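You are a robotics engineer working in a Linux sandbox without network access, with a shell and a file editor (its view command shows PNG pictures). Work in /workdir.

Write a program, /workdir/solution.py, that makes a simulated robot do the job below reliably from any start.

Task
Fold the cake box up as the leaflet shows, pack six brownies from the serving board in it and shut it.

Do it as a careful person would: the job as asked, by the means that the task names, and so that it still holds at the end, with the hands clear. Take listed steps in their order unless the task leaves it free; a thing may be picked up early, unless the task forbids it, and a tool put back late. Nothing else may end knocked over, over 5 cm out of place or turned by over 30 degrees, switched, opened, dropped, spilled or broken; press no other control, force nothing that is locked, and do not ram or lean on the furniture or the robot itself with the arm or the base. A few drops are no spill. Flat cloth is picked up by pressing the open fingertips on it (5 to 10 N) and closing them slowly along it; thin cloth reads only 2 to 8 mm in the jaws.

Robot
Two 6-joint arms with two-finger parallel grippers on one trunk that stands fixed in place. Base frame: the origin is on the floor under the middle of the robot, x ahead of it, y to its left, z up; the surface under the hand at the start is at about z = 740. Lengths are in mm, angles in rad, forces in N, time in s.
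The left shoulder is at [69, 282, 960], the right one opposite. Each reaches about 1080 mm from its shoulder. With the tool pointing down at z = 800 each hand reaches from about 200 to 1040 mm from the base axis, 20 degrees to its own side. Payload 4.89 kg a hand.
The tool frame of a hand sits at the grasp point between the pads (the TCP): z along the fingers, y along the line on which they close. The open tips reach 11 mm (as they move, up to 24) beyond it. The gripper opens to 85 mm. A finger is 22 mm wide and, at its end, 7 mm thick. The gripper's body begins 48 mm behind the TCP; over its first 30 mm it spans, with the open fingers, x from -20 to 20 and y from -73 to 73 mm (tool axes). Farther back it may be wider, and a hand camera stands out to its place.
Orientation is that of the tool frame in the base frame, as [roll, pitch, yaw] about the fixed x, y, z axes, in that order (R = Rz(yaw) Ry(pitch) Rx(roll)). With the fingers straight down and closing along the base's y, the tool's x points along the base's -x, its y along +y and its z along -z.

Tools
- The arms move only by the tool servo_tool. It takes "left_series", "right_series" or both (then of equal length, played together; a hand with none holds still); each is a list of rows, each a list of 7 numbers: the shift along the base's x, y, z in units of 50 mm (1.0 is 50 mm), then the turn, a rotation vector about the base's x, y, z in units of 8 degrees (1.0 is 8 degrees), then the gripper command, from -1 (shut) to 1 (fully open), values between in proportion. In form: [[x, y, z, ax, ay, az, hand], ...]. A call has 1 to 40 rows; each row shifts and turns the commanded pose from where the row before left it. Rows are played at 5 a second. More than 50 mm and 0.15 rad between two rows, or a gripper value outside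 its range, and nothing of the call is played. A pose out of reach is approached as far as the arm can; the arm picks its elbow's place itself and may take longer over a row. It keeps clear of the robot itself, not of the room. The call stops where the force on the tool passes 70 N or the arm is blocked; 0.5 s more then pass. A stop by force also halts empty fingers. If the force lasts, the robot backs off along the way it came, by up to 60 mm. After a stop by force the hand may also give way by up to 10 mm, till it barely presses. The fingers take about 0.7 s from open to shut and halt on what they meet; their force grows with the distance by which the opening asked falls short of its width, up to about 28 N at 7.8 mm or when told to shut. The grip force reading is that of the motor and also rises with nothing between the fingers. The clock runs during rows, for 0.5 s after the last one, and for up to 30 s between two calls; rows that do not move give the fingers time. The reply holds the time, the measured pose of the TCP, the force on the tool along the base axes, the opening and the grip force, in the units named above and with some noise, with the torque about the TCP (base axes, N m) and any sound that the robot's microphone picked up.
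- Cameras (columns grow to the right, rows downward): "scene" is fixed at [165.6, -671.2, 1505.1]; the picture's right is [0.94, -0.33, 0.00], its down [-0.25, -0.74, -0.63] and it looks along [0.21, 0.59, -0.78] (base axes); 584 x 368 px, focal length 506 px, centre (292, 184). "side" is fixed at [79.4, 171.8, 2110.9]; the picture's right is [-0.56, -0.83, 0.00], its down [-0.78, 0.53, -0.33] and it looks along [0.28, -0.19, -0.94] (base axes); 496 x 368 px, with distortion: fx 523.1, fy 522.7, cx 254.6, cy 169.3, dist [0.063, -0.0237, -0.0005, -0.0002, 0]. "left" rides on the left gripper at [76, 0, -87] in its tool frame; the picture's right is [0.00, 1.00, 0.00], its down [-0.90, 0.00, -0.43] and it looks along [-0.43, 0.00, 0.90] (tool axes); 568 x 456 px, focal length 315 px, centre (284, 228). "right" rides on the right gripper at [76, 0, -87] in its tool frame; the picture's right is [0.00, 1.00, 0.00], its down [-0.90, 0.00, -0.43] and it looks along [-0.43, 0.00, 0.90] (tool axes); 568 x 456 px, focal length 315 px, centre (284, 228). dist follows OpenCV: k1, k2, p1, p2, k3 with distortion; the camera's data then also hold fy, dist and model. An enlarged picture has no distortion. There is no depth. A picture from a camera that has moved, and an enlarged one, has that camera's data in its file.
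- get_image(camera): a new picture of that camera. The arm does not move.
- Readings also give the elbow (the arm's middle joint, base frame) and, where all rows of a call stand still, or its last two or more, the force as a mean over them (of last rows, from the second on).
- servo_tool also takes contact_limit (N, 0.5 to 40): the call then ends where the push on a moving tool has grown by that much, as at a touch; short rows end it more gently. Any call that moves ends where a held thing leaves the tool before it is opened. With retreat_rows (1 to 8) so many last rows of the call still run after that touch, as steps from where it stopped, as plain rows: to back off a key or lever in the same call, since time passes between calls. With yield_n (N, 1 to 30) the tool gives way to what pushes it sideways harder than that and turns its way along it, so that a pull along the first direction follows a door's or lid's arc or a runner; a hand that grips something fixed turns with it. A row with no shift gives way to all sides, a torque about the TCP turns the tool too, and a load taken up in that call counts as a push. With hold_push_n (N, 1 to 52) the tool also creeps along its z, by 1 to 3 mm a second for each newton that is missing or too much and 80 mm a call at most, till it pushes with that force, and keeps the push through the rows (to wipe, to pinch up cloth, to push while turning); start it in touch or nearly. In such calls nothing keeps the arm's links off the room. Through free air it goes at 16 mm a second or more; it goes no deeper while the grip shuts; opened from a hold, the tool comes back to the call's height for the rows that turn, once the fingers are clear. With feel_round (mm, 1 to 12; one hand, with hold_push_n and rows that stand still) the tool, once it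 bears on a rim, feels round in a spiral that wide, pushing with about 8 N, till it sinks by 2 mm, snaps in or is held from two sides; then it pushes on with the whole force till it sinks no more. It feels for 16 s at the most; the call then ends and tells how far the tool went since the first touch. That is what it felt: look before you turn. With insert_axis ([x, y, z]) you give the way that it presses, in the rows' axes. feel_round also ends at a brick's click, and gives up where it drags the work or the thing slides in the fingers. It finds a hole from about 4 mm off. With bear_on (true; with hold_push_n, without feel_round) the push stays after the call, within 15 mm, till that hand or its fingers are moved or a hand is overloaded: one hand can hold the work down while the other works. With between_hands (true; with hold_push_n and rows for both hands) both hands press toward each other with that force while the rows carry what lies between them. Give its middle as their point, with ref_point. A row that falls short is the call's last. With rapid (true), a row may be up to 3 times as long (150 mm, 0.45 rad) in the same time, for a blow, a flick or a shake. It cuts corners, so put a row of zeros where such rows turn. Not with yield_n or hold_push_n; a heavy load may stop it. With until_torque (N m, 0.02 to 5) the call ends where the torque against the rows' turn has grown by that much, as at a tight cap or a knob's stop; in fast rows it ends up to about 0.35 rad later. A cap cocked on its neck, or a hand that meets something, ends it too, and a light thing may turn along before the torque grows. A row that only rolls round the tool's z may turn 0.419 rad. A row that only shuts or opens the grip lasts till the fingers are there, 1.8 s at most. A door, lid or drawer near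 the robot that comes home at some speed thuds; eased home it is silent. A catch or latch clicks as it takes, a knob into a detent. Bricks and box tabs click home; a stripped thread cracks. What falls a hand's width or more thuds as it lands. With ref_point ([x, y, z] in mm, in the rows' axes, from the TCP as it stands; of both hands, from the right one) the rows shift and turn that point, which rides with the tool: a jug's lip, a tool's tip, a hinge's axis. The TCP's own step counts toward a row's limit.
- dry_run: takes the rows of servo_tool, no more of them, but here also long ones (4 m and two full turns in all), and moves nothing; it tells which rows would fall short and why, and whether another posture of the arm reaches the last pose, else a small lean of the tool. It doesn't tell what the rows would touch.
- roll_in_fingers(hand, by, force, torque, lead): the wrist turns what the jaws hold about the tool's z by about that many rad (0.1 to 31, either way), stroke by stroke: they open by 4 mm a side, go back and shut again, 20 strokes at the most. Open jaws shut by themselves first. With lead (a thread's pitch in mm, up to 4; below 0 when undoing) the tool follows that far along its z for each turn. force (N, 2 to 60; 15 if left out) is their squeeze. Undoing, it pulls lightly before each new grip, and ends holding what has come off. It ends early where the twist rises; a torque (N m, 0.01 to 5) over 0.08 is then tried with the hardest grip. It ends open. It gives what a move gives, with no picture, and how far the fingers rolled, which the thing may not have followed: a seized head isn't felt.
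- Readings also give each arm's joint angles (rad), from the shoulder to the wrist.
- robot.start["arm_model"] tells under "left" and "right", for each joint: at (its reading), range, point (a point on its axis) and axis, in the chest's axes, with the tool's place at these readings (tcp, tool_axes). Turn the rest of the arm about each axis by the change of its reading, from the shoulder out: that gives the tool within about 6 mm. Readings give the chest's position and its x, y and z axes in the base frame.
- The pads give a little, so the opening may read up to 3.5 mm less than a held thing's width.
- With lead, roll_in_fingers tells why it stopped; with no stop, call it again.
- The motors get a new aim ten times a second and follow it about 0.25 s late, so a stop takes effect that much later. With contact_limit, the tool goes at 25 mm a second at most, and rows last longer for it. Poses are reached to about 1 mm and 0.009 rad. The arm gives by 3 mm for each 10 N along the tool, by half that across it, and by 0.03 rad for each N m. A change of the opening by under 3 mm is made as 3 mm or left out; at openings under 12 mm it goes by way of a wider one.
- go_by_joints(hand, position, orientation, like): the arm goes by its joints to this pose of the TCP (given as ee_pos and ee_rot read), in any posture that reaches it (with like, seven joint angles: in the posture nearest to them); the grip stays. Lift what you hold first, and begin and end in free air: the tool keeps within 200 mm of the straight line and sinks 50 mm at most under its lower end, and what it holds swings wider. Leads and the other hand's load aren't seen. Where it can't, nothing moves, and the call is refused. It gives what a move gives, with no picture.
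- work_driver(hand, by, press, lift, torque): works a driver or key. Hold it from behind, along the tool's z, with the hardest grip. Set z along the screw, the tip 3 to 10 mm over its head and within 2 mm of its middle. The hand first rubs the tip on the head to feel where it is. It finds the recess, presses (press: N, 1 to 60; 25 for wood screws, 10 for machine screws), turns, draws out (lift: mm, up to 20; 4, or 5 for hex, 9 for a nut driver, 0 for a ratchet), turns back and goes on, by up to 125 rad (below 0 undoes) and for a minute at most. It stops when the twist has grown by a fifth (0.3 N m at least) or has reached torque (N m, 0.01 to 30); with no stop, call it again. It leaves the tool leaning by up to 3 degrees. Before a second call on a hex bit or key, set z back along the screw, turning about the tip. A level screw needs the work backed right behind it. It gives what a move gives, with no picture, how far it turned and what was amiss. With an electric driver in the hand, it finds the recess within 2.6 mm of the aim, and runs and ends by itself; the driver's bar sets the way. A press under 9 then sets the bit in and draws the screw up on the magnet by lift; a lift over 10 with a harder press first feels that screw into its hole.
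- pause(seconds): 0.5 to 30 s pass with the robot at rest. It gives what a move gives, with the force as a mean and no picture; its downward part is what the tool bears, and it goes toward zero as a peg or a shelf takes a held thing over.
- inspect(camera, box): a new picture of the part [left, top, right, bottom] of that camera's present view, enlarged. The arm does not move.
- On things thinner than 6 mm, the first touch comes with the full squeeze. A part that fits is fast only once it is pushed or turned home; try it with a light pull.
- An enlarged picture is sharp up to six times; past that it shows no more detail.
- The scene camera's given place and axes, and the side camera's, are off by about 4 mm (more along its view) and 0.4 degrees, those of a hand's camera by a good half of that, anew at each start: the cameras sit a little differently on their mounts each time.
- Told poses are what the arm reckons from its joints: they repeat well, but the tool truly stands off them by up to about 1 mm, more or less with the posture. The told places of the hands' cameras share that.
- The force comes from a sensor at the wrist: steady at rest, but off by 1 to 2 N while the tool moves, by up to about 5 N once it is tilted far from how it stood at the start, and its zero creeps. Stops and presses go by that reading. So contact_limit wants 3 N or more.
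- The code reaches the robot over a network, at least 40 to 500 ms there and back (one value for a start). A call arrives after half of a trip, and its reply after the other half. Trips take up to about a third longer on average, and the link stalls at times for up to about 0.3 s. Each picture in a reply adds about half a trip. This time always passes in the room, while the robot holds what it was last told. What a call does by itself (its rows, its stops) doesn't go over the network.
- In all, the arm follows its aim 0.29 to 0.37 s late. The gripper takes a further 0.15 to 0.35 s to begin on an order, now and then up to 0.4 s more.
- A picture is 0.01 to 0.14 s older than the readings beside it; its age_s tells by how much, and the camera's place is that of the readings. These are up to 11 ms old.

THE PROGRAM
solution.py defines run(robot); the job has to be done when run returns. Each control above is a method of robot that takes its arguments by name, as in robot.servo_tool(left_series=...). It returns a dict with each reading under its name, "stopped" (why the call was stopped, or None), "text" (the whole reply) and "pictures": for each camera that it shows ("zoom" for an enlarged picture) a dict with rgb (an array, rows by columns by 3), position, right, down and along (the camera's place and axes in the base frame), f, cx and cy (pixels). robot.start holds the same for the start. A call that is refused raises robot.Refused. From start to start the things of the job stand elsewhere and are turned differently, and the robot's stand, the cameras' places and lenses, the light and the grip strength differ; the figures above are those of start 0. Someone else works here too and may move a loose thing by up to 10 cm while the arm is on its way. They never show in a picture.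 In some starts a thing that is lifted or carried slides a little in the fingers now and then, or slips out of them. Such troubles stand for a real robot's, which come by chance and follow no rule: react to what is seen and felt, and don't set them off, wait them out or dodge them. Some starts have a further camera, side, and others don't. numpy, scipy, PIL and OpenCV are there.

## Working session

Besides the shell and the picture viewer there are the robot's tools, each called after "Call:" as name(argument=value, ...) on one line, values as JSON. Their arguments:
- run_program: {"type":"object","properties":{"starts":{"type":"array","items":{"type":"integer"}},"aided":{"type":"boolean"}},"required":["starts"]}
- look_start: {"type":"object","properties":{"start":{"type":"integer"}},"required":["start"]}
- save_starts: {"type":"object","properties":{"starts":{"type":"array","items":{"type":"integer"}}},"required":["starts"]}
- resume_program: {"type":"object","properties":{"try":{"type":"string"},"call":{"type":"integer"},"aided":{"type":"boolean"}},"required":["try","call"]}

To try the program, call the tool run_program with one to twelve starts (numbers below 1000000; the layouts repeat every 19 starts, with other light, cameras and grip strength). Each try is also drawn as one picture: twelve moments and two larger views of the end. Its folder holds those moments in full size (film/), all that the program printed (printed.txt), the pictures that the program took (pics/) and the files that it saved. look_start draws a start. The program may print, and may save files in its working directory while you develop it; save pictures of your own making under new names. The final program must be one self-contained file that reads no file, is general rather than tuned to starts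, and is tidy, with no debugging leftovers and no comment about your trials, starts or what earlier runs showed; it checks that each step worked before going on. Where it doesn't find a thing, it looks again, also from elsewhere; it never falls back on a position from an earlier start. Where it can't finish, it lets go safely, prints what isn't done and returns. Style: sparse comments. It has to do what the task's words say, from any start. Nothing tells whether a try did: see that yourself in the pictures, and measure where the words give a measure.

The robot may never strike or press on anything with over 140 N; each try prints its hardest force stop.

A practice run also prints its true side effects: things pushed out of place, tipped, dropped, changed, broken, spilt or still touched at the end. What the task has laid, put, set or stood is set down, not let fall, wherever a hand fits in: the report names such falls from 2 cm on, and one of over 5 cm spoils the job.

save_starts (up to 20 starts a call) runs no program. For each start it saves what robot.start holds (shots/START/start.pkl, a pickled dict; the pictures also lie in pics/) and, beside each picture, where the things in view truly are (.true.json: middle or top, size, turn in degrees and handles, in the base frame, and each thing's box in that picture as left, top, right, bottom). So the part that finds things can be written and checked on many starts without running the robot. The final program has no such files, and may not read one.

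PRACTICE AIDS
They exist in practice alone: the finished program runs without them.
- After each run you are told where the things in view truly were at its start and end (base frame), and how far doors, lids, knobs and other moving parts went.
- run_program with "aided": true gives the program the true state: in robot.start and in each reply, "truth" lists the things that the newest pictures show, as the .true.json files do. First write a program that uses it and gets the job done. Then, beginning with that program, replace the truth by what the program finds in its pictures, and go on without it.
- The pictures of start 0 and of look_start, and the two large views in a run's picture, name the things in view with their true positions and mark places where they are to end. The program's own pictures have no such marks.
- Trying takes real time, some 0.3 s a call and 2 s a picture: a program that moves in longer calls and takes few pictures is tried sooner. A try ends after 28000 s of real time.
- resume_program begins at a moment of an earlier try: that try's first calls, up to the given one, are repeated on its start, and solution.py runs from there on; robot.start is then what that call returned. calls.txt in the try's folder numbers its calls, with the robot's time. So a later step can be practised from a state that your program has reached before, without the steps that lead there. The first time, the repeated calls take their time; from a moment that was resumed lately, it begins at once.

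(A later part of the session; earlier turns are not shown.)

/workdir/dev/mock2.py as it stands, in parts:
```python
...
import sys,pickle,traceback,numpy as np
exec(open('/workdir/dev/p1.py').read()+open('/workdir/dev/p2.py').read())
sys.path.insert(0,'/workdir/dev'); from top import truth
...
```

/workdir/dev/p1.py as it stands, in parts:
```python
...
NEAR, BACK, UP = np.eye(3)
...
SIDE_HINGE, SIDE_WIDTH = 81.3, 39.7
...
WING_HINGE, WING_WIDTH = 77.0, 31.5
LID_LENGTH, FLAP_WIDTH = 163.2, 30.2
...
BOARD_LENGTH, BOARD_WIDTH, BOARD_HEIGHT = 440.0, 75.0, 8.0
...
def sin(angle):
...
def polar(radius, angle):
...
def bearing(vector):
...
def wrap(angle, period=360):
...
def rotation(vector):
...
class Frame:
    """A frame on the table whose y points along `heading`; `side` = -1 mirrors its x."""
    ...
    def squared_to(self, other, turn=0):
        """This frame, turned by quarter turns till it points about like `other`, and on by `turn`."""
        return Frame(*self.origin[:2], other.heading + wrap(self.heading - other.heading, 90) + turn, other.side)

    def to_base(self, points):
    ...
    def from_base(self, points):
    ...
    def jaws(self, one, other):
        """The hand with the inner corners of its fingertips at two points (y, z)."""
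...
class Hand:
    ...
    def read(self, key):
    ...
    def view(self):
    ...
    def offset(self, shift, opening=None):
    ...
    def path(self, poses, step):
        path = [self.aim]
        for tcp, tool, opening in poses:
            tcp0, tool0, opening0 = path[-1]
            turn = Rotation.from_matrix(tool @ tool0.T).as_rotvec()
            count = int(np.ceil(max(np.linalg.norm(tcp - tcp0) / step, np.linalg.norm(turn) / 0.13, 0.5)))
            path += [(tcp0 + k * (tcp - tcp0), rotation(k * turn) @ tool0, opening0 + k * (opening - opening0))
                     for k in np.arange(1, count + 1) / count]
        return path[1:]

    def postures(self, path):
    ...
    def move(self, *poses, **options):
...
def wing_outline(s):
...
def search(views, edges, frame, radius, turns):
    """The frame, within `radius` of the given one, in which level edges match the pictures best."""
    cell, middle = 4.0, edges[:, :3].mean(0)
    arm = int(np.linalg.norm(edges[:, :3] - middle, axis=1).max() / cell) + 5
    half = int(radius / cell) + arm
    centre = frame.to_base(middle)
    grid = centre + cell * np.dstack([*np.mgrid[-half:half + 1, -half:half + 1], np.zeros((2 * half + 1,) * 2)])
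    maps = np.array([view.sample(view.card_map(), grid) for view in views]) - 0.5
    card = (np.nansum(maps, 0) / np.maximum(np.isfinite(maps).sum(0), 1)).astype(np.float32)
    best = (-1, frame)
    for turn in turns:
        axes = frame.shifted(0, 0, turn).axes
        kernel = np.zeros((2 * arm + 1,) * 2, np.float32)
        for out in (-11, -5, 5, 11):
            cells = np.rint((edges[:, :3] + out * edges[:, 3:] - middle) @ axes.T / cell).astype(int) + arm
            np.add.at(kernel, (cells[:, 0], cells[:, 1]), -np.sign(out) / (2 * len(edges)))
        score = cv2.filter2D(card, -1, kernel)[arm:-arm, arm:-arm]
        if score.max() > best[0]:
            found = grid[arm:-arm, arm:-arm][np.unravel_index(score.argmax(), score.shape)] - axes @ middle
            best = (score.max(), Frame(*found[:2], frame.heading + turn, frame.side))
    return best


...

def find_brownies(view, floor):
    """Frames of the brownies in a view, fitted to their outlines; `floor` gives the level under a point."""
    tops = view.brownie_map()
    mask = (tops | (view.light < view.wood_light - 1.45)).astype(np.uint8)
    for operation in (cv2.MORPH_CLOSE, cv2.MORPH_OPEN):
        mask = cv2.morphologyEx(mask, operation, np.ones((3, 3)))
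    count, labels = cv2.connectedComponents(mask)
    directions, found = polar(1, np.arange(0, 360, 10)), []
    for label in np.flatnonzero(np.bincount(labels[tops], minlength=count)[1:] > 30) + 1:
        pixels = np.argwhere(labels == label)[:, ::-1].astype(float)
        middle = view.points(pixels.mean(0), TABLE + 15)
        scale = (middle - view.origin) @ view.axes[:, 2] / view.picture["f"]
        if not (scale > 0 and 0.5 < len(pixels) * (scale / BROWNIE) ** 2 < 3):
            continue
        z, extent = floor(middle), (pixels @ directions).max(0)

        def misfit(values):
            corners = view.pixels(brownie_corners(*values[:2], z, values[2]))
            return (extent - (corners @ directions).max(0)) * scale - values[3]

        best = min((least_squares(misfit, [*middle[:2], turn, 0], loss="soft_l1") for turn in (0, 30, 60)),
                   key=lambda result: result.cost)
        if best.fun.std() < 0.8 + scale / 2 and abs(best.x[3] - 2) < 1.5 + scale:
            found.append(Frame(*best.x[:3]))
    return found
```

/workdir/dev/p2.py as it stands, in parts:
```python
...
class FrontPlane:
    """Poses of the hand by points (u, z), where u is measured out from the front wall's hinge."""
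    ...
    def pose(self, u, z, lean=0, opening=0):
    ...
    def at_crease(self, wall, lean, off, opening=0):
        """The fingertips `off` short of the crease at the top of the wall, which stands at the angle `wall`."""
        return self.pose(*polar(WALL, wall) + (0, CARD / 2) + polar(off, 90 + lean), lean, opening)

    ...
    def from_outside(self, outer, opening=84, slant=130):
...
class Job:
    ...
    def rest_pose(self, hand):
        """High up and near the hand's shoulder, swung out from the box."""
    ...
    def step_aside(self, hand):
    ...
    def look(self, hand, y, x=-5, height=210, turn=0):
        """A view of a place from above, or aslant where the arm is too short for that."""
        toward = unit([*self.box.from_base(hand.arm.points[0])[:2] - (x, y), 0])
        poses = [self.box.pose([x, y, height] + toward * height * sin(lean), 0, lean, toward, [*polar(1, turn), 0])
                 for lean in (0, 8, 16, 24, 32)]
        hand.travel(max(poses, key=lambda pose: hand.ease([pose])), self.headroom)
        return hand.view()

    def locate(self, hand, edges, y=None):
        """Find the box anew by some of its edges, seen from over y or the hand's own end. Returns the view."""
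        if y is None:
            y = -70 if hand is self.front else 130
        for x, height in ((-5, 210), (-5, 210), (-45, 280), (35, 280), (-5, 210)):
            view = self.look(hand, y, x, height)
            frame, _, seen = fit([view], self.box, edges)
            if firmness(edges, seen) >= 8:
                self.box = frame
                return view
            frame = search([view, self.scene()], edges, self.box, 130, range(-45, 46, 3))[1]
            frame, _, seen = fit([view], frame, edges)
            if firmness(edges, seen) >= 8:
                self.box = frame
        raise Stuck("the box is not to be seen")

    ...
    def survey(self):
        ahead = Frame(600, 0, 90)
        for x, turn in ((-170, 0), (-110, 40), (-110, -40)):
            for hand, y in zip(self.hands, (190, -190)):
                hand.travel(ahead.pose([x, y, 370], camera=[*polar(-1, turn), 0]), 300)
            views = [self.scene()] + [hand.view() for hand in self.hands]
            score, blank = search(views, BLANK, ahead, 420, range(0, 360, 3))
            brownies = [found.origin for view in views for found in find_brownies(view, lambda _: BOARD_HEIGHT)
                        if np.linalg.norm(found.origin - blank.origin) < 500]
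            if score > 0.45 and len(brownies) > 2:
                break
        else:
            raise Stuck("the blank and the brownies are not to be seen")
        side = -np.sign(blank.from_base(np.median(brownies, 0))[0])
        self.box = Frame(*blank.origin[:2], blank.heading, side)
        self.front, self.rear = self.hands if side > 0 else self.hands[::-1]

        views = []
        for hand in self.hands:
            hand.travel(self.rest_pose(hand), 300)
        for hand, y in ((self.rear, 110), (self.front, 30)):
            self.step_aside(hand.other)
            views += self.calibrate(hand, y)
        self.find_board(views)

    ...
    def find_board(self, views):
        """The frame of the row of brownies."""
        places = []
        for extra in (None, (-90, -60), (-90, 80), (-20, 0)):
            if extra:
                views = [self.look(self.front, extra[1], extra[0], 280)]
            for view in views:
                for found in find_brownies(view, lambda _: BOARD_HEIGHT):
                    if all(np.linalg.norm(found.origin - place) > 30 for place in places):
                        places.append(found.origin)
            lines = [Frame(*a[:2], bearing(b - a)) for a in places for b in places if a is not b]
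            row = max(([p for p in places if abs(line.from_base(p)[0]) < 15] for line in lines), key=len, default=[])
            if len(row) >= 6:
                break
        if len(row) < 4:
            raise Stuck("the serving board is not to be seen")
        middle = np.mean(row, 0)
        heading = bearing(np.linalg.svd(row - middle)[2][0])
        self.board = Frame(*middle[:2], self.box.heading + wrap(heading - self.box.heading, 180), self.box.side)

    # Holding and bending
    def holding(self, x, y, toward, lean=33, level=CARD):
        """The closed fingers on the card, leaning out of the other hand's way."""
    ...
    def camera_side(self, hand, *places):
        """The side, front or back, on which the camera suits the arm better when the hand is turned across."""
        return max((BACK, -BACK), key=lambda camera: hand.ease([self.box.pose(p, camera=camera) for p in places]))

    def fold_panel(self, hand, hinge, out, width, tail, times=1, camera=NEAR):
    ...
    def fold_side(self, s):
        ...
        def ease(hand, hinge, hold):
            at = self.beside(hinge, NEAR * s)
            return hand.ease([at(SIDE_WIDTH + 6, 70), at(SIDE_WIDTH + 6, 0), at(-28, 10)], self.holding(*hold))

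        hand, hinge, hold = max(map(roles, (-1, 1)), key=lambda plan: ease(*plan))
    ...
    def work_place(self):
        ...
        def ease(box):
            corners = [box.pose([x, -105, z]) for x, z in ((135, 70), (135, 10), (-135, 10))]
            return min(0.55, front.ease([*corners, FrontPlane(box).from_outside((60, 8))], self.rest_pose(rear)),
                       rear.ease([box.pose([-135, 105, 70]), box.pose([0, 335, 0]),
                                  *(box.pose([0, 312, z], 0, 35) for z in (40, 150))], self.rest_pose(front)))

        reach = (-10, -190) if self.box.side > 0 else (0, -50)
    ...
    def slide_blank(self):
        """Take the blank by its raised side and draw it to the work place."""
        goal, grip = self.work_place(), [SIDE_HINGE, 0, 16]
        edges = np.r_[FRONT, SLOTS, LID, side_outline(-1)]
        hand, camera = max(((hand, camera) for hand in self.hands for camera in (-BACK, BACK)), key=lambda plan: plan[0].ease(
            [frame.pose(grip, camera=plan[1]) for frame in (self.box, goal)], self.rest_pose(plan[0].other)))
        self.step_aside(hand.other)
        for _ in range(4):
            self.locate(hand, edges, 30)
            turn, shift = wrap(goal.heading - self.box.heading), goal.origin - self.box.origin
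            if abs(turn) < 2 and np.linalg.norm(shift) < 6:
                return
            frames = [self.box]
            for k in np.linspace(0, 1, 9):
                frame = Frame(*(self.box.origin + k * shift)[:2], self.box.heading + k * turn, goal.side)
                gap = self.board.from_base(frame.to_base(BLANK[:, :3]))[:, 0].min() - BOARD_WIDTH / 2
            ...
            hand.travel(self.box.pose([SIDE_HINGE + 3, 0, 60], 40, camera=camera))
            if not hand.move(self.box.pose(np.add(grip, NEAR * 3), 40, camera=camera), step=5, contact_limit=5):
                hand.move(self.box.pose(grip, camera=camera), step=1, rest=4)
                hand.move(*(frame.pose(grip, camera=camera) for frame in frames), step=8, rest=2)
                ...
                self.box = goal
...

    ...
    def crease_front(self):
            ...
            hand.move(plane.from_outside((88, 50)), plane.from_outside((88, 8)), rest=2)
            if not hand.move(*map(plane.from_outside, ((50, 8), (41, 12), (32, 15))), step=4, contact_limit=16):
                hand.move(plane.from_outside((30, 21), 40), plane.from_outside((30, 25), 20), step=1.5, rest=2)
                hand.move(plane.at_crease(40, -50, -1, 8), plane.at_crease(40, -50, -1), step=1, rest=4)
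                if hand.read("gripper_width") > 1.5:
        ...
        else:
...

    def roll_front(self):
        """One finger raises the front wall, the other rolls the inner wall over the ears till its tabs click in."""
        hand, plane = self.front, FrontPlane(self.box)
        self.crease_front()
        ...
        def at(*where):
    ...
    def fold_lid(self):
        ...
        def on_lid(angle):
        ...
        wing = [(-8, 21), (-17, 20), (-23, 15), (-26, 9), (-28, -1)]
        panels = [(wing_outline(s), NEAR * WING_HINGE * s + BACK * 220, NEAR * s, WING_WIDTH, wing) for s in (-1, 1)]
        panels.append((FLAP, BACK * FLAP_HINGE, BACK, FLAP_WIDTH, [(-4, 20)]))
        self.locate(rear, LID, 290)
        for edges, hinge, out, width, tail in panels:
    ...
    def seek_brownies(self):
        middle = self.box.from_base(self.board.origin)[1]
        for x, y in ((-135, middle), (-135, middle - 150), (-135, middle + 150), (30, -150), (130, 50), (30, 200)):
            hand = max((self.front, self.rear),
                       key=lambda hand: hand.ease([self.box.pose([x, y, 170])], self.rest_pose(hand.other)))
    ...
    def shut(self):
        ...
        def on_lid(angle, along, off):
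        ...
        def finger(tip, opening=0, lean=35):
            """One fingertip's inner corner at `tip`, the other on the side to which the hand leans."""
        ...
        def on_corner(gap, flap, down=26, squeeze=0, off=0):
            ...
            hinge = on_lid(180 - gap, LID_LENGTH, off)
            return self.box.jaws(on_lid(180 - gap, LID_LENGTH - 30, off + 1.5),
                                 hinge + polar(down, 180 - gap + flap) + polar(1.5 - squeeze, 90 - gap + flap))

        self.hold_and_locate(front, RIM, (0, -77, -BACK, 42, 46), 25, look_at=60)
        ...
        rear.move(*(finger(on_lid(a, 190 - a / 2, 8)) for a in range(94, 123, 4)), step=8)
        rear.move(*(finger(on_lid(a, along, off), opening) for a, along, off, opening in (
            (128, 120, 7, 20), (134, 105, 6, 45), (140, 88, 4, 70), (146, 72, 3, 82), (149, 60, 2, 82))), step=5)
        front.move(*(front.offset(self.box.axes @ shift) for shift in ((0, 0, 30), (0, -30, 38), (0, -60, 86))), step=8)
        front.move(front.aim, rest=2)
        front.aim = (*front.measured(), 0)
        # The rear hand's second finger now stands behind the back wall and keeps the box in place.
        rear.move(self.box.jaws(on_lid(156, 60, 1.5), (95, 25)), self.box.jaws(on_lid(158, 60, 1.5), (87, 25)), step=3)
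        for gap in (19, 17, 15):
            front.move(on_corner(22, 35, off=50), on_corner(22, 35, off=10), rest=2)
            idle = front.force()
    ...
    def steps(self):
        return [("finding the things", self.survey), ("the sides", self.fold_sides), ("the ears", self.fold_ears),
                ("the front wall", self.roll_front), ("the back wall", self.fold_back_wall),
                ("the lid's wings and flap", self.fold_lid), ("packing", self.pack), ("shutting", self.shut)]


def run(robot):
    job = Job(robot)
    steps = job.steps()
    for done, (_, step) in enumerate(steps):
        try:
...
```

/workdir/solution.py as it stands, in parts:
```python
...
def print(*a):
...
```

```bash
cd /workdir; cp dev/p1.py dev/p1_097.py; cp dev/p2.py dev/p2_097.py; python - <<'EOF'
def sub(path, pairs):
    s=open(path).read()
    for a,b in pairs:
        assert s.count(a)==1,(path,a,s.count(a))
        s=s.replace(a,b)
    open(path,'w').write(s)
sub('dev/p1.py',[
('''        return Frame(*self.origin[:2], other.heading + wrap(self.heading - other.heading, 90) + turn, other.side)
''','''        heading = other.heading + wrap(self.heading - other.heading, 90) + turn
        return Frame(*self.origin[:2], heading, other.side)
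'''),
('''            count = int(np.ceil(max(np.linalg.norm(tcp - tcp0) / step, np.linalg.norm(turn) / 0.13, 0.5)))
            path += [(tcp0 + k * (tcp - tcp0), rotation(k * turn) @ tool0, opening0 + k * (opening - opening0))
                     for k in np.arange(1, count + 1) / count]
''','''            count = int(np.ceil(max(np.linalg.norm(tcp - tcp0) / step, np.linalg.norm(turn) / 0.13, 0.5)))
            for k in np.arange(1, count + 1) / count:
                path.append((tcp0 + k * (tcp - tcp0), rotation(k * turn) @ tool0,
                             opening0 + k * (opening - opening0)))
'''),
('''    grid = centre + cell * np.dstack([*np.mgrid[-half:half + 1, -half:half + 1], np.zeros((2 * half + 1,) * 2)])
''','''    xs, ys = np.mgrid[-half:half + 1, -half:half + 1]
    grid = centre + cell * np.dstack([xs, ys, np.zeros_like(xs)])
'''),
])
sub('dev/p2.py',[
('''        """The fingertips `off` short of the crease at the top of the wall, which stands at the angle `wall`."""
''','''        """The fingertips `off` short of the crease atop the wall, which stands at the angle `wall`."""
'''),
('''        poses = [self.box.pose([x, y, height] + toward * height * sin(lean), 0, lean, toward, [*polar(1, turn), 0])
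''','''        camera = [*polar(1, turn), 0]
        poses = [self.box.pose([x, y, height] + toward * height * sin(lean), 0, lean, toward, camera)
'''),
('''        """Find the box anew by some of its edges, seen from over y or the hand's own end. Returns the view."""
''','''        """Find the box anew by some of its edges, from over y or the hand's own end. Returns the view."""
'''),
('''            brownies = [found.origin for view in views for found in find_brownies(view, lambda _: BOARD_HEIGHT)
''','''            brownies = [found.origin for view in views for found in find_brownies(view)
'''),
('''                for found in find_brownies(view, lambda _: BOARD_HEIGHT):
''','''                for found in find_brownies(view):
'''),
('''            row = max(([p for p in places if abs(line.from_base(p)[0]) < 15] for line in lines), key=len, default=[])
''','''            rows = [[place for place in places if abs(line.from_base(place)[0]) < 15] for line in lines]
            row = max(rows, key=len, default=[])
'''),
('''        middle = np.mean(row, 0)
        heading = bearing(np.linalg.svd(row - middle)[2][0])
        self.board = Frame(*middle[:2], self.box.heading + wrap(heading - self.box.heading, 180), self.box.side)
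''','''        middle = np.mean(row, 0)
        turn = wrap(bearing(np.linalg.svd(row - middle)[2][0]) - self.box.heading, 180)
        self.board = Frame(*middle[:2], self.box.heading + turn, self.box.side)
'''),
('''        """The side, front or back, on which the camera suits the arm better when the hand is turned across."""
        return max((BACK, -BACK), key=lambda camera: hand.ease([self.box.pose(p, camera=camera) for p in places]))
''','''        """The side, front or back, on which the camera suits the arm better with the hand turned across."""
        return max((BACK, -BACK),
                   key=lambda camera: hand.ease([self.box.pose(place, camera=camera) for place in places]))
'''),
('''            return hand.ease([at(SIDE_WIDTH + 6, 70), at(SIDE_WIDTH + 6, 0), at(-28, 10)], self.holding(*hold))
''','''            poses = [at(SIDE_WIDTH + 6, 70), at(SIDE_WIDTH + 6, 0), at(-28, 10)]
            return hand.ease(poses, self.holding(*hold))
'''),
('''            corners = [box.pose([x, -105, z]) for x, z in ((135, 70), (135, 10), (-135, 10))]
            return min(0.55, front.ease([*corners, FrontPlane(box).from_outside((60, 8))], self.rest_pose(rear)),
                       rear.ease([box.pose([-135, 105, 70]), box.pose([0, 335, 0]),
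                                  *(box.pose([0, 312, z], 0, 35) for z in (40, 150))], self.rest_pose(front)))
''','''            at_front = [*(box.pose([x, -105, z]) for x, z in ((135, 70), (135, 10), (-135, 10))),
                        FrontPlane(box).from_outside((60, 8))]
            at_lid = [box.pose([-135, 105, 70]), box.pose([0, 335, 0]),
                      *(box.pose([0, 312, z], 0, 35) for z in (40, 150))]
            return min(0.55, front.ease(at_front, self.rest_pose(rear)),
                       rear.ease(at_lid, self.rest_pose(front)))
'''),
('''        hand, camera = max(((hand, camera) for hand in self.hands for camera in (-BACK, BACK)), key=lambda plan: plan[0].ease(
            [frame.pose(grip, camera=plan[1]) for frame in (self.box, goal)], self.rest_pose(plan[0].other)))
        self.step_aside(hand.other)
''','''
        def ease(hand, camera):
            poses = [frame.pose(grip, camera=camera) for frame in (self.box, goal)]
            return hand.ease(poses, self.rest_pose(hand.other))

        hand, camera = max(product(self.hands, (-BACK, BACK)), key=lambda plan: ease(*plan))
        self.step_aside(hand.other)
'''),
('''            if not hand.move(self.box.pose(np.add(grip, NEAR * 3), 40, camera=camera), step=5, contact_limit=5):
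''','''            astride = self.box.pose(np.add(grip, NEAR * 3), 40, camera=camera)
            if not hand.move(astride, step=5, contact_limit=5):
'''),
('''            if not hand.move(*map(plane.from_outside, ((50, 8), (41, 12), (32, 15))), step=4, contact_limit=16):
                hand.move(plane.from_outside((30, 21), 40), plane.from_outside((30, 25), 20), step=1.5, rest=2)
''','''            under = map(plane.from_outside, ((50, 8), (41, 12), (32, 15)))
            if not hand.move(*under, step=4, contact_limit=16):
                hand.move(plane.from_outside((30, 21), 40), plane.from_outside((30, 25), 20),
                          step=1.5, rest=2)
'''),
('''        """One finger raises the front wall, the other rolls the inner wall over the ears till its tabs click in."""
''','''        """One finger raises the front wall, the other rolls the inner wall over till its tabs click in."""
'''),
('''        panels = [(wing_outline(s), NEAR * WING_HINGE * s + BACK * 220, NEAR * s, WING_WIDTH, wing) for s in (-1, 1)]
''','''        panels = [(wing_outline(s), NEAR * WING_HINGE * s + BACK * 220, NEAR * s, WING_WIDTH, wing)
                  for s in (-1, 1)]
'''),
('''        for x, y in ((-135, middle), (-135, middle - 150), (-135, middle + 150), (30, -150), (130, 50), (30, 200)):
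''','''        over_board = [(-135, middle + shift) for shift in (0, -150, 150)]
        for x, y in (*over_board, (30, -150), (130, 50), (30, 200)):
'''),
('''            return self.box.jaws(on_lid(180 - gap, LID_LENGTH - 30, off + 1.5),
                                 hinge + polar(down, 180 - gap + flap) + polar(1.5 - squeeze, 90 - gap + flap))
''','''            on_flap = hinge + polar(down, 180 - gap + flap) + polar(1.5 - squeeze, 90 - gap + flap)
            return self.box.jaws(on_lid(180 - gap, LID_LENGTH - 30, off + 1.5), on_flap)
'''),
('''        rear.move(*(finger(on_lid(a, along, off), opening) for a, along, off, opening in (
            (128, 120, 7, 20), (134, 105, 6, 45), (140, 88, 4, 70), (146, 72, 3, 82), (149, 60, 2, 82))), step=5)
        front.move(*(front.offset(self.box.axes @ shift) for shift in ((0, 0, 30), (0, -30, 38), (0, -60, 86))), step=8)
''','''        swing = ((128, 120, 7, 20), (134, 105, 6, 45), (140, 88, 4, 70), (146, 72, 3, 82), (149, 60, 2, 82))
        rear.move(*(finger(on_lid(a, along, off), opening) for a, along, off, opening in swing), step=5)
        way_out = ((0, 0, 30), (0, -30, 38), (0, -60, 86))
        front.move(*(front.offset(self.box.axes @ shift) for shift in way_out), step=8)
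'''),
('''        rear.move(self.box.jaws(on_lid(156, 60, 1.5), (95, 25)), self.box.jaws(on_lid(158, 60, 1.5), (87, 25)), step=3)
''','''        rear.move(self.box.jaws(on_lid(156, 60, 1.5), (95, 25)),
                  self.box.jaws(on_lid(158, 60, 1.5), (87, 25)), step=3)
'''),
('''        return [("finding the things", self.survey), ("the sides", self.fold_sides), ("the ears", self.fold_ears),
                ("the front wall", self.roll_front), ("the back wall", self.fold_back_wall),
                ("the lid's wings and flap", self.fold_lid), ("packing", self.pack), ("shutting", self.shut)]
''','''        return [("finding the things", self.survey),
                ("folding the sides", self.fold_sides),
                ("folding the ears", self.fold_ears),
                ("rolling the front wall", self.roll_front),
                ("folding the back wall", self.fold_back_wall),
                ("folding the lid's wings and flap", self.fold_lid),
                ("packing the brownies", self.pack),
                ("shutting the box", self.shut)]
'''),
])
sub('dev/p1.py',[('''def find_brownies(view, floor):
''','''def find_brownies(view, floor=lambda point: BOARD_HEIGHT):
''')])
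EOF
awk 'length>110 {print FILENAME": "FNR": "length}' dev/p1.py dev/p2.py
cat dev/p1.py dev/p2.py > solution.py; python dev/smoke.py
python - <<'EOF'
import ast,collections
src=open('/workdir/solution.py').read()
t=ast.parse(src)
defs=collections.Counter(); uses=collections.Counter()
for n in ast.walk(t):
    if isinstance(n,(ast.FunctionDef,ast.ClassDef)): defs[n.name]+=1
    if isinstance(n,ast.Name):
        (defs if isinstance(n.ctx,ast.Store) else uses)[n.id]+=1
    if isinstance(n,ast.Attribute):
        (defs if isinstance(n.ctx,ast.Store) else uses)[n.attr]+=1
    if isinstance(n,ast.alias): defs[n.asname or n.name]+=1
print([d for d in defs if not uses[d]])
# per-function unused locals/args
for f in ast.walk(t):
    if isinstance(f,ast.FunctionDef):
        st={n.id for n in ast.walk(f) if isinstance(n,ast.Name) and isinstance(n.ctx,ast.Store)}|{a.arg for a in f.args.args}
        ld={n.id for n in ast.walk(f) if isinstance(n,ast.Name) and isinstance(n.ctx,ast.Load)}
        u=st-ld-{'_','self'}
        if u: print(f.name,u)
EOF
cat dev/m3.py | head -40
```

```text
Stopped, as smoke end. Not done: finding the things, folding the sides, folding the ears, rolling the front wall, folding the back wall, folding the lid's wings and flap, packing the brownies, shutting the box.
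smoke ok
['run', '__init__', '_']
from mock2 import *
import mock2
for n in eval(sys.argv[1]):
    for Y in eval(sys.argv[2]):
        J=trial(n,Y); best={}
        for m,g,h,w in LOG:
            if m<0.25 or g<7:
                k=w.split('/')[0].split(':')[0][:9]+':'+w.split('/')[-1]+h; o=best.get(k,(9,999)); best[k]=(min(o[0],m),min(o[1],g))
        print(n,'Y%.0f'%J.board.from_base(J.box.origin)[1],'; '.join('%s%s%s'%(k,' m%.2f'%v[0] if v[0]<.25 else '',' g%.0f'%v[1] if v[1]<7 else '') for k,v in sorted(best.items(),key=lambda kv:min(kv[1][0],kv[1][1]/100))[:4]),flush=True)
```

```bash
cd /workdir; timeout 550 python dev/m3.py "range(38,46)" "[0]" 2>&1 | tail -10
```

```text
38 Y-50 fold_lid:fold_panel:180r m0.17; shut:shut:590r m0.12; shut:shut:589r m0.13; roll_fron:roll_front:371l m0.16
39 Y-0 
40 Y-30 shut:shut:589r m0.22
41 Y-110 shut:shut:589r m0.23
42 Y-10 
43 Y-50 
44 Y-10 fold_lid:fold_panel:187r m0.25; fold_lid:fold_panel:182r m0.25
45 Y0 
```

Call:
run_program(starts=[59,60,61,62,63,64])

```text
start 59: the program ran to its end; ended at 910 s after 344 calls; force stops 0; side effects: none; picture: runs/098_start59/film.png
truly, at the start (base frame, mm): cake box middle [568.0, 36.0, 741.0], turned 102.0 degrees; brownie middle [892.0, 58.0, 759.0], turned -134.0 degrees; cake box inside top [566.0, 36.0, 743.0], turned 102.0 degrees; brownie middle [791.0, -45.0, 759.0], turned -136.0 degrees; brownie middle [842.0, 7.0, 759.0], turned -141.0 degrees; brownie middle [734.0, -89.0, 759.0], turned -132.0 degrees; brownie middle [632.0, -191.0, 759.0], turned -135.0 degrees; brownie middle [683.0, -140.0, 759.0], turned -139.0 degrees; cake box right side middle [547.0, 136.0, 741.0], turned to 0.0 degrees (shut 90.0, open 0.0); cake box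 right front ear middle [652.0, 157.0, 741.0], turned to 0.0 degrees (shut 90.0, open 0.0); cake box right back ear middle [444.0, 114.0, 741.0], turned to 0.0 degrees (shut 90.0, open 0.0); cake box front wall middle [672.0, 58.0, 741.0], turned to -0.0 degrees (shut 90.0, open 0.0); cake box wall top middle [694.0, 63.0, 741.0], turned to -0.0 degrees (shut 90.0, open 0.0); cake box inner wall middle [716.0, 67.0, 741.0], turned to -0.0 degrees (shut 90.0, open 0.0); light switch rocker middle [943.0, -519.0, 1193.0], turned to 7.0 degrees (shut -7.0, open 7.0); cake box back wall middle [464.0, 15.0, 741.0], turned to -0.0 degrees (shut 90.0, open 0.0)
truly, at the end (base frame, mm): cake box middle [656.0, 98.0, 741.0], turned 135.0 degrees; brownie middle [644.0, 150.0, 754.0], turned -134.0 degrees; cake box inside top [655.0, 96.0, 743.0], turned 135.0 degrees; brownie middle [677.0, 119.0, 754.0], turned -135.0 degrees; brownie middle [709.0, 86.0, 754.0], turned -134.0 degrees; brownie middle [601.0, 106.0, 754.0], turned -135.0 degrees; brownie middle [633.0, 74.0, 754.0], turned -135.0 degrees; brownie middle [666.0, 43.0, 754.0], turned -135.0 degrees
truly, parts that move: cake box right side turns from 90 (shut) to 0 (open) degrees: 0 at the start, 0 to 156.7 on the way, 90.3 at the end; cake box right front ear turns from 90 (shut) to 0 (open) degrees: 0 at the start, -65.3 to 158.5 on the way, 89.5 at the end; cake box right back ear turns from 90 (shut) to 0 (open) degrees: 0 at the start, -65.2 to 158.3 on the way, 89.3 at the end; cake box front wall turns from 90 (shut) to 0 (open) degrees: -0 at the start, -0.1 to 91.2 on the way, 89.3 at the end; cake box wall top turns from 90 (shut) to 0 (open) degrees: -0 at the start, -0 to 107 on the way,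 81 at the end; cake box inner wall turns from 90 (shut) to 0 (open) degrees: -0 at the start, -1 to 109.3 on the way, 97.8 at the end; light switch rocker turns from -7 (shut) to 7 (open) degrees: 7 at the start, 7 to 7 on the way, 7 at the end; cake box back wall turns from 90 (shut) to 0 (open) degrees: -0 at the start, -0.4 to 90.7 on the way, 86.8 at the end
The box is folded, packed with six brownies and shut.

start 60: the program ran to its end; ended at 1024 s after 396 calls; force stops 0; side effects: none; picture: runs/098_start60/film.png
truly, at the start (base frame, mm): cake box middle [659.0, 134.0, 741.0], turned 113.0 degrees; brownie middle [728.0, -92.0, 759.0], turned -136.0 degrees; cake box inside top [658.0, 133.0, 743.0], turned 113.0 degrees; brownie middle [671.0, -136.0, 759.0], turned -132.0 degrees; brownie middle [779.0, -40.0, 759.0], turned -141.0 degrees; brownie middle [569.0, -238.0, 759.0], turned -135.0 degrees; brownie middle [620.0, -187.0, 759.0], turned -139.0 degrees; brownie middle [830.0, 11.0, 759.0], turned -134.0 degrees; cake box right side middle [620.0, 227.0, 741.0], turned to 0.0 degrees (shut 90.0, open 0.0); leaflet middle [879.0, -260.0, 873.0], turned -141.0 degrees; cake box right back ear middle [523.0, 186.0, 741.0], turned to 0.0 degrees (shut 90.0, open 0.0); cake box back wall middle [562.0, 93.0, 741.0], turned to -0.0 degrees (shut 90.0, open 0.0); cake box right front ear middle [719.0, 269.0, 741.0], turned to 0.0 degrees (shut 90.0, open 0.0); cake box front wall middle [757.0, 175.0, 741.0], turned to -0.0 degrees (shut 90.0, open 0.0); cake box wall top middle [778.0, 184.0, 741.0], turned to 0.0 degrees (shut 90.0, open 0.0); cake box right lid wing middle [430.0, 137.0, 741.0], turned to 0.0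 degrees (shut 90.0, open 0.0)
truly, at the end (base frame, mm): cake box middle [647.0, 105.0, 741.0], turned 135.0 degrees; brownie middle [637.0, 159.0, 754.0], turned -135.0 degrees; cake box inside top [646.0, 104.0, 743.0], turned 135.0 degrees; brownie middle [668.0, 126.0, 754.0], turned -135.0 degrees; brownie middle [701.0, 93.0, 754.0], turned -135.0 degrees; brownie middle [592.0, 116.0, 754.0], turned -136.0 degrees; brownie middle [625.0, 84.0, 754.0], turned -135.0 degrees; brownie middle [658.0, 51.0, 754.0], turned -135.0 degrees; cake box right side middle [590.0, 163.0, 761.0], turned to 89.4 degrees (shut 90.0, open 0.0)
truly, parts that move: cake box right side turns from 90 (shut) to 0 (open) degrees: 0 at the start, 0 to 153.2 on the way, 89.4 at the end; cake box right back ear turns from 90 (shut) to 0 (open) degrees: 0 at the start, -53.7 to 155.1 on the way, 89.2 at the end; cake box back wall turns from 90 (shut) to 0 (open) degrees: -0 at the start, -0.1 to 90.6 on the way, 86.8 at the end; cake box right front ear turns from 90 (shut) to 0 (open) degrees: 0 at the start, -53.7 to 156.1 on the way, 89.5 at the end; cake box front wall turns from 90 (shut) to 0 (open) degrees: -0 at the start, -0 to 91.2 on the way, 89.2 at the end; cake box wall top turns from 90 (shut) to 0 (open) degrees: 0 at the start, 0 to 104.1 on the way, 93 at the end; cake box right lid wing turns from 90 (shut) to 0 (open) degrees: 0 at the start, 0 to 172 on the way, 92.6 at the end; cake box lid turns from 90 (shut) to 0 (open) degrees: 0 at the start, -0.6 to 94.2 on the way, 94.2 at the end
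The box is folded, packed with six brownies and shut.

start 61: the program ran to its end; ended at 1012 s after 379 calls; force stops 0; side effects: none; picture: runs/098_start61/film.png
truly, at the start (base frame, mm): cake box middle [506.0, -77.0, 741.0], turned 174.0 degrees; brownie middle [724.0, 91.0, 759.0], turned -87.0 degrees; cake box inside top [506.0, -79.0, 743.0], turned 174.0 degrees; brownie middle [760.0, -194.0, 759.0], turned -81.0 degrees; brownie middle [735.0, 20.0, 759.0], turned -82.0 degrees; brownie middle [713.0, 163.0, 759.0], turned -80.0 degrees; brownie middle [738.0, -52.0, 759.0], turned -78.0 degrees; brownie middle [749.0, -123.0, 759.0], turned -85.0 degrees; cake box left lid wing middle [577.0, -295.0, 741.0], turned to 0.0 degrees (shut 90.0, open 0.0); cake box left back ear middle [596.0, -192.0, 741.0], turned to 0.0 degrees (shut 90.0, open 0.0); cake box inner wall middle [521.0, 74.0, 741.0], turned to 0.0 degrees (shut 90.0, open 0.0); cake box left front ear middle [617.0, 20.0, 741.0], turned to 0.0 degrees (shut 90.0, open 0.0); cake box wall top middle [519.0, 51.0, 741.0], turned to 0.0 degrees (shut 90.0, open 0.0); cake box front wall middle [517.0, 28.0, 741.0], turned to -0.0 degrees (shut 90.0, open 0.0); cake box lid middle [486.0, -284.0, 741.0], turned to 0.0 degrees (shut 90.0, open 0.0); cake box lid flap middle [476.0, -380.0, 741.0], turned to 0.0 degrees (shut 90.0, open 0.0)
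truly, at the end (base frame, mm): cake box middle [540.0, -28.0, 741.0], turned -172.0 degrees; brownie middle [491.0, -8.0, 754.0], turned -82.0 degrees; cake box inside top [541.0, -30.0, 743.0], turned -172.0 degrees; brownie middle [537.0, -1.0, 754.0], turned -82.0 degrees; brownie middle [582.0, 7.0, 754.0], turned -82.0 degrees; brownie middle [501.0, -65.0, 754.0], turned -83.0 degrees; brownie middle [544.0, -58.0, 754.0], turned -83.0 degrees; brownie middle [590.0, -54.0, 754.0], turned -82.0 degrees; wafer roll middle [694.0, 485.0, 762.0], turned 0.0 degrees; cake box right back ear middle [493.0, -119.0, 761.0], turned to 89.6 degrees (shut 90.0, open 0.0); cake box back wall middle [553.0, -115.0, 761.0], turned to 86.9 degrees (shut 90.0, open 0.0); snowman head middle [753.0, 413.0, 767.0], turned -90.0 degrees; cake box wall top middle [529.0, 55.0, 781.0], turned to 83.3 degrees (shut 90.0, open 0.0); snowman body middle [753.0, 463.0, 766.0], turned -90.0 degrees; cake box front wall middle [528.0, 58.0, 761.0], turned to 89.3 degrees (shut 90.0, open 0.0); cake box right front ear middle [472.0, 46.0, 761.0], turned to 89.5 degrees (shut 90.0, open 0.0)
truly, parts that move: cake box left lid wing turns from 90 (shut) to 0 (open) degrees: 0 at the start, 0 to 172 on the way, 93.1 at the end; cake box left back ear turns from 90 (shut) to 0 (open) degrees: 0 at the start, -32.2 to 152.9 on the way, 89.6 at the end; cake box inner wall turns from 90 (shut) to 0 (open) degrees: 0 at the start, -1.7 to 109.7 on the way, 95.6 at the end; cake box left front ear turns from 90 (shut) to 0 (open) degrees: 0 at the start, -32.3 to 153.7 on the way, 89.5 at the end; cake box wall top turns from 90 (shut) to 0 (open) degrees: 0 at the start, 0 to 107.8 on the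 way, 83.3 at the end; cake box front wall turns from 90 (shut) to 0 (open) degrees: -0 at the start, -0.1 to 91 on the way, 89.3 at the end; cake box lid turns from 90 (shut) to 0 (open) degrees: 0 at the start, -0.6 to 94 on the way, 94 at the end; cake box lid flap turns from 90 (shut) to 0 (open) degrees: 0 at the start, 0 to 109.3 on the way, 85.4 at the end
The box is folded, packed with six brownies and shut.

start 62: the program ran to its end; ended at 909 s after 342 calls; force stops 0; side effects: none; picture: runs/098_start62/film.png
truly, at the start (base frame, mm): cake box middle [694.0, 187.0, 741.0], turned 137.0 degrees; brownie middle [669.0, -123.0, 759.0], turned -137.0 degrees; cake box inside top [693.0, 186.0, 743.0], turned 137.0 degrees; brownie middle [821.0, 31.0, 759.0], turned -139.0 degrees; brownie middle [869.0, 84.0, 759.0], turned -132.0 degrees; brownie middle [620.0, -176.0, 759.0], turned -133.0 degrees; brownie middle [717.0, -69.0, 759.0], turned -130.0 degrees; brownie middle [772.0, -22.0, 759.0], turned -134.0 degrees; cake box right side middle [619.0, 256.0, 741.0], turned to 0.0 degrees (shut 90.0, open 0.0); cake box right front ear middle [692.0, 335.0, 741.0], turned to 0.0 degrees (shut 90.0, open 0.0); cake box right back ear middle [548.0, 178.0, 741.0], turned to 0.0 degrees (shut 90.0, open 0.0); cake box front wall middle [766.0, 266.0, 741.0], turned to -0.0 degrees (shut 90.0, open 0.0); cake box wall top middle [781.0, 283.0, 741.0], turned to 0.0 degrees (shut 90.0, open 0.0); cake box inner wall middle [796.0, 299.0, 741.0], turned to 0.0 degrees (shut 90.0, open 0.0); cake box back wall middle [622.0, 109.0, 741.0], turned to -0.0 degrees (shut 90.0, open 0.0); cake box left lid wing middle [620.0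, -29.0, 741.0], turned to 0.0 degrees (shut 90.0, open 0.0)
truly, at the end (base frame, mm): cake box middle [648.0, 131.0, 741.0], turned 138.0 degrees; brownie middle [634.0, 182.0, 754.0], turned -132.0 degrees; cake box inside top [647.0, 130.0, 743.0], turned 138.0 degrees; brownie middle [667.0, 152.0, 754.0], turned -133.0 degrees; brownie middle [701.0, 120.0, 754.0], turned -133.0 degrees; brownie middle [593.0, 137.0, 754.0], turned -132.0 degrees; brownie middle [625.0, 106.0, 754.0], turned -132.0 degrees; brownie middle [660.0, 75.0, 754.0], turned -132.0 degrees; cake box lid flap middle [608.0, 86.0, 939.0], turned to 41.5 degrees (shut 90.0, open 0.0); cake box lid middle [586.0, 63.0, 851.0], turned to 52.1 degrees (shut 90.0, open 0.0); cake box left lid wing middle [653.0, 23.0, 850.0], turned to 93.0 degrees (shut 90.0, open 0.0); cake box right lid wing middle [540.0, 125.0, 850.0], turned to 92.8 degrees (shut 90.0, open 0.0); cake box wall top middle [704.0, 193.0, 780.0], turned to 92.4 degrees (shut 90.0, open 0.0); cake box left side middle [709.0, 76.0, 761.0], turned to 89.2 degrees (shut 90.0, open 0.0); cake box inner wall middle [702.0, 190.0, 761.0], turned to 86.6 degrees (shut 90.0, open 0.0); cake box right side middle [588.0, 186.0, 761.0], turned to 89.3 degrees (shut 90.0, open 0.0)
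truly, parts that move: cake box right side turns from 90 (shut) to 0 (open) degrees: 0 at the start, 0 to 148.9 on the way, 89.3 at the end; cake box right front ear turns from 90 (shut) to 0 (open) degrees: 0 at the start, -37.9 to 155.2 on the way, 89.5 at the end; cake box right back ear turns from 90 (shut) to 0 (open) degrees: 0 at the start, -37.8 to 156.5 on the way, 89.1 at the end; cake box front wall turns from 90 (shut) to 0 (open) degrees: -0 at the start, -0 to 91 on the way, 89.2 at the end; cake box wall top turns from 90 (shut) to 0 (open) degrees: 0 at the start, 0 to 106.2 on the way, 92.4 at the end; cake box inner wall turns from 90 (shut) to 0 (open) degrees: 0 at the start, -1.9 to 108.5 on the way, 86.6 at the end; cake box back wall turns from 90 (shut) to 0 (open) degrees: -0 at the start, -0.1 to 90.6 on the way, 85.1 at the end; cake box left lid wing turns from 90 (shut) to 0 (open) degrees: 0 at the start, 0 to 172 on the way, 93 at the end
Stopped, as the lid did not stay shut. Not done: shutting the box.

start 63: the program ran to its end; ended at 864 s after 351 calls; force stops 0; side effects: none; picture: runs/098_start63/film.png
truly, at the start (base frame, mm): cake box middle [414.0, 48.0, 741.0], turned 153.0 degrees; brownie middle [651.0, 30.0, 759.0], turned -86.0 degrees; cake box inside top [413.0, 46.0, 743.0], turned 153.0 degrees; brownie middle [644.0, 102.0, 759.0], turned -91.0 degrees; brownie middle [649.0, -42.0, 759.0], turned -82.0 degrees; brownie middle [636.0, 173.0, 759.0], turned -84.0 degrees; brownie middle [656.0, -114.0, 759.0], turned -89.0 degrees; brownie middle [664.0, -186.0, 759.0], turned -85.0 degrees; snowman head middle [653.0, 413.0, 767.0], turned -90.0 degrees; cake box left back ear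 middle [457.0, -92.0, 741.0], turned to 0.0 degrees (shut 90.0, open 0.0); cake box left lid wing middle [402.0, -181.0, 741.0], turned to 0.0 degrees (shut 90.0, open 0.0); snowman body middle [653.0, 463.0, 766.0], turned -90.0 degrees; cake box inner wall middle [482.0, 183.0, 741.0], turned to 0.0 degrees (shut 90.0, open 0.0); wafer roll middle [595.0, 485.0, 762.0], turned 0.0 degrees; cake box wall top middle [472.0, 163.0, 741.0], turned to 0.0 degrees (shut 90.0, open 0.0); fence panel middle [705.0, 438.0, 766.0], turned -90.0 degrees
truly, at the end (base frame, mm): cake box middle [458.0, -8.0, 741.0], turned -174.0 degrees; brownie middle [410.0, 16.0, 754.0], turned -85.0 degrees; cake box inside top [458.0, -10.0, 743.0], turned -174.0 degrees; brownie middle [455.0, 20.0, 754.0], turned -84.0 degrees; brownie middle [501.0, 25.0, 754.0], turned -84.0 degrees; brownie middle [415.0, -45.0, 754.0], turned -84.0 degrees; brownie middle [461.0, -40.0, 754.0], turned -85.0 degrees; brownie middle [507.0, -35.0, 754.0], turned -85.0 degrees; snowman head middle [653.0, 413.0, 767.0], turned -90.0 degrees; wafer roll middle [595.0, 485.0, 762.0], turned 0.0 degrees; snowman body middle [653.0, 463.0, 766.0], turned -90.0 degrees; cake box wall top middle [450.0, 75.0, 780.0], turned to 91.4 degrees (shut 90.0, open 0.0); cake box back wall middle [466.0, -95.0, 761.0], turned to 86.9 degrees (shut 90.0, open 0.0); cake box right back ear middle [407.0, -97.0, 761.0], turned to 89.3 degrees (shut 90.0, open 0.0); cake box front wall middle [449.0, 78.0, 761.0], turned to 89.2 degrees (shut 90.0, open 0.0); cake box left front ear middle [507.0, 80.0, 761.0], turned to 89.5 degrees (shut 90.0, open 0.0)
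truly, parts that move: cake box left back ear turns from 90 (shut) to 0 (open) degrees: 0 at the start, -45.7 to 157.3 on the way, 89.3 at the end; cake box left lid wing turns from 90 (shut) to 0 (open) degrees: 0 at the start, 0 to 172 on the way, 92.1 at the end; cake box inner wall turns from 90 (shut) to 0 (open) degrees: 0 at the start, -2.2 to 110.3 on the way, 87.5 at the end; cake box wall top turns from 90 (shut) to 0 (open) degrees: 0 at the start, 0 to 103.8 on the way, 91.4 at the end; cake box left side turns from 90 (shut) to 0 (open) degrees: 0 at the start, 0 to 151.2 on the way, 89.2 at the end; cake box back wall turns from 90 (shut) to 0 (open) degrees: -0 at the start, -0.1 to 90.6 on the way, 86.9 at the end; cake box lid turns from 90 (shut) to 0 (open) degrees: 0 at the start, -0.6 to 94.3 on the way, 94.3 at the end; cake box lid flap turns from 90 (shut) to 0 (open) degrees: 0 at the start, 0 to 102.9 on the way, 85.1 at the end
The box is folded, packed with six brownies and shut.

start 64: the program ran to its end; ended at 883 s after 363 calls; force stops 0; side effects: none; picture: runs/098_start64/film.png
truly, at the start (base frame, mm): cake box middle [604.0, 63.0, 742.0], turned -51.0 degrees; brownie middle [644.0, -217.0, 759.0], turned -133.0 degrees; cake box inside top [606.0, 64.0, 743.0], turned -51.0 degrees; brownie middle [599.0, -274.0, 759.0], turned -129.0 degrees; brownie middle [740.0, -110.0, 759.0], turned -130.0 degrees; brownie middle [830.0, 3.0, 759.0], turned -128.0 degrees; brownie middle [785.0, -54.0, 759.0], turned -135.0 degrees; brownie middle [689.0, -161.0, 759.0], turned -126.0 degrees; leaflet middle [821.0, -295.0, 873.0], turned -137.0 degrees; cake box left side middle [540.0, 141.0, 742.0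], turned to -0.0 degrees (shut 90.0, open 0.0); cake box left back ear middle [622.0, 208.0, 742.0], turned to 0.0 degrees (shut 90.0, open 0.0); cake box left front ear middle [457.0, 73.0, 742.0], turned to -0.0 degrees (shut 90.0, open 0.0); cake box back wall middle [687.0, 130.0, 742.0], turned to -0.1 degrees (shut 90.0, open 0.0); cake box front wall middle [522.0, -4.0, 742.0], turned to -0.0 degrees (shut 90.0, open 0.0); cake box wall top middle [504.0, -19.0, 742.0], turned to 0.0 degrees (shut 90.0, open 0.0); cake box left lid wing middle [709.0, 267.0, 741.0], turned to 0.0 degrees (shut 90.0, open 0.0)
truly, at the end (base frame, mm): cake box middle [567.0, -10.0, 741.0], turned -41.0 degrees; brownie middle [515.0, -2.0, 754.0], turned -131.0 degrees; cake box inside top [568.0, -9.0, 743.0], turned -41.0 degrees; brownie middle [548.0, -31.0, 754.0], turned -132.0 degrees; brownie middle [583.0, -61.0, 754.0], turned -131.0 degrees; brownie middle [554.0, 45.0, 754.0], turned -131.0 degrees; brownie middle [588.0, 12.0, 754.0], turned -131.0 degrees; brownie middle [622.0, -16.0, 754.0], turned -131.0 degrees; cake box right front ear middle [555.0, -110.0, 761.0], turned to 89.5 degrees (shut 90.0, open 0.0); cake box wall top middle [512.0, -73.0, 781.0], turned to 90.7 degrees (shut 90.0, open 0.0); cake box left back ear middle [577.0, 92.0, 761.0], turned to 89.2 degrees (shut 90.0, open 0.0); cake box front wall middle [510.0, -75.0, 761.0], turned to 89.2 degrees (shut 90.0, open 0.0); leaflet middle [821.0, -295.0, 873.0], turned -137.0 degrees; cake box inner wall middle [515.0, -70.0, 761.0], turned to 88.2 degrees (shut 90.0, open 0.0); cake box lid flap middle [518.0, -66.0, 764.0], turned to 85.5 degrees (shut 90.0, open 0.0)
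truly, parts that move: cake box left side turns from 90 (shut) to 0 (open) degrees: -0 at the start, -0 to 148.1 on the way, 89.1 at the end; cake box left back ear turns from 90 (shut) to 0 (open) degrees: 0 at the start, -33.1 to 158.9 on the way, 89.2 at the end; cake box left front ear turns from 90 (shut) to 0 (open) degrees: -0 at the start, -33.2 to 155.2 on the way, 89.5 at the end; cake box back wall turns from 90 (shut) to 0 (open) degrees: -0.1 at the start, -0.3 to 90.6 on the way, 86.8 at the end; cake box front wall turns from 90 (shut) to 0 (open) degrees: -0 at the start, -0 to 90.7 on the way, 89.2 at the end; cake box wall top turns from 90 (shut) to 0 (open) degrees: 0 at the start, 0 to 102.1 on the way, 90.7 at the end; cake box left lid wing turns from 90 (shut) to 0 (open) degrees: 0 at the start, 0 to 172 on the way, 92.4 at the end; cake box inner wall turns from 90 (shut) to 0 (open) degrees: 0 at the start, -2.3 to 106.9 on the way, 88.2 at the end
The box is folded, packed with six brownies and shut.
```

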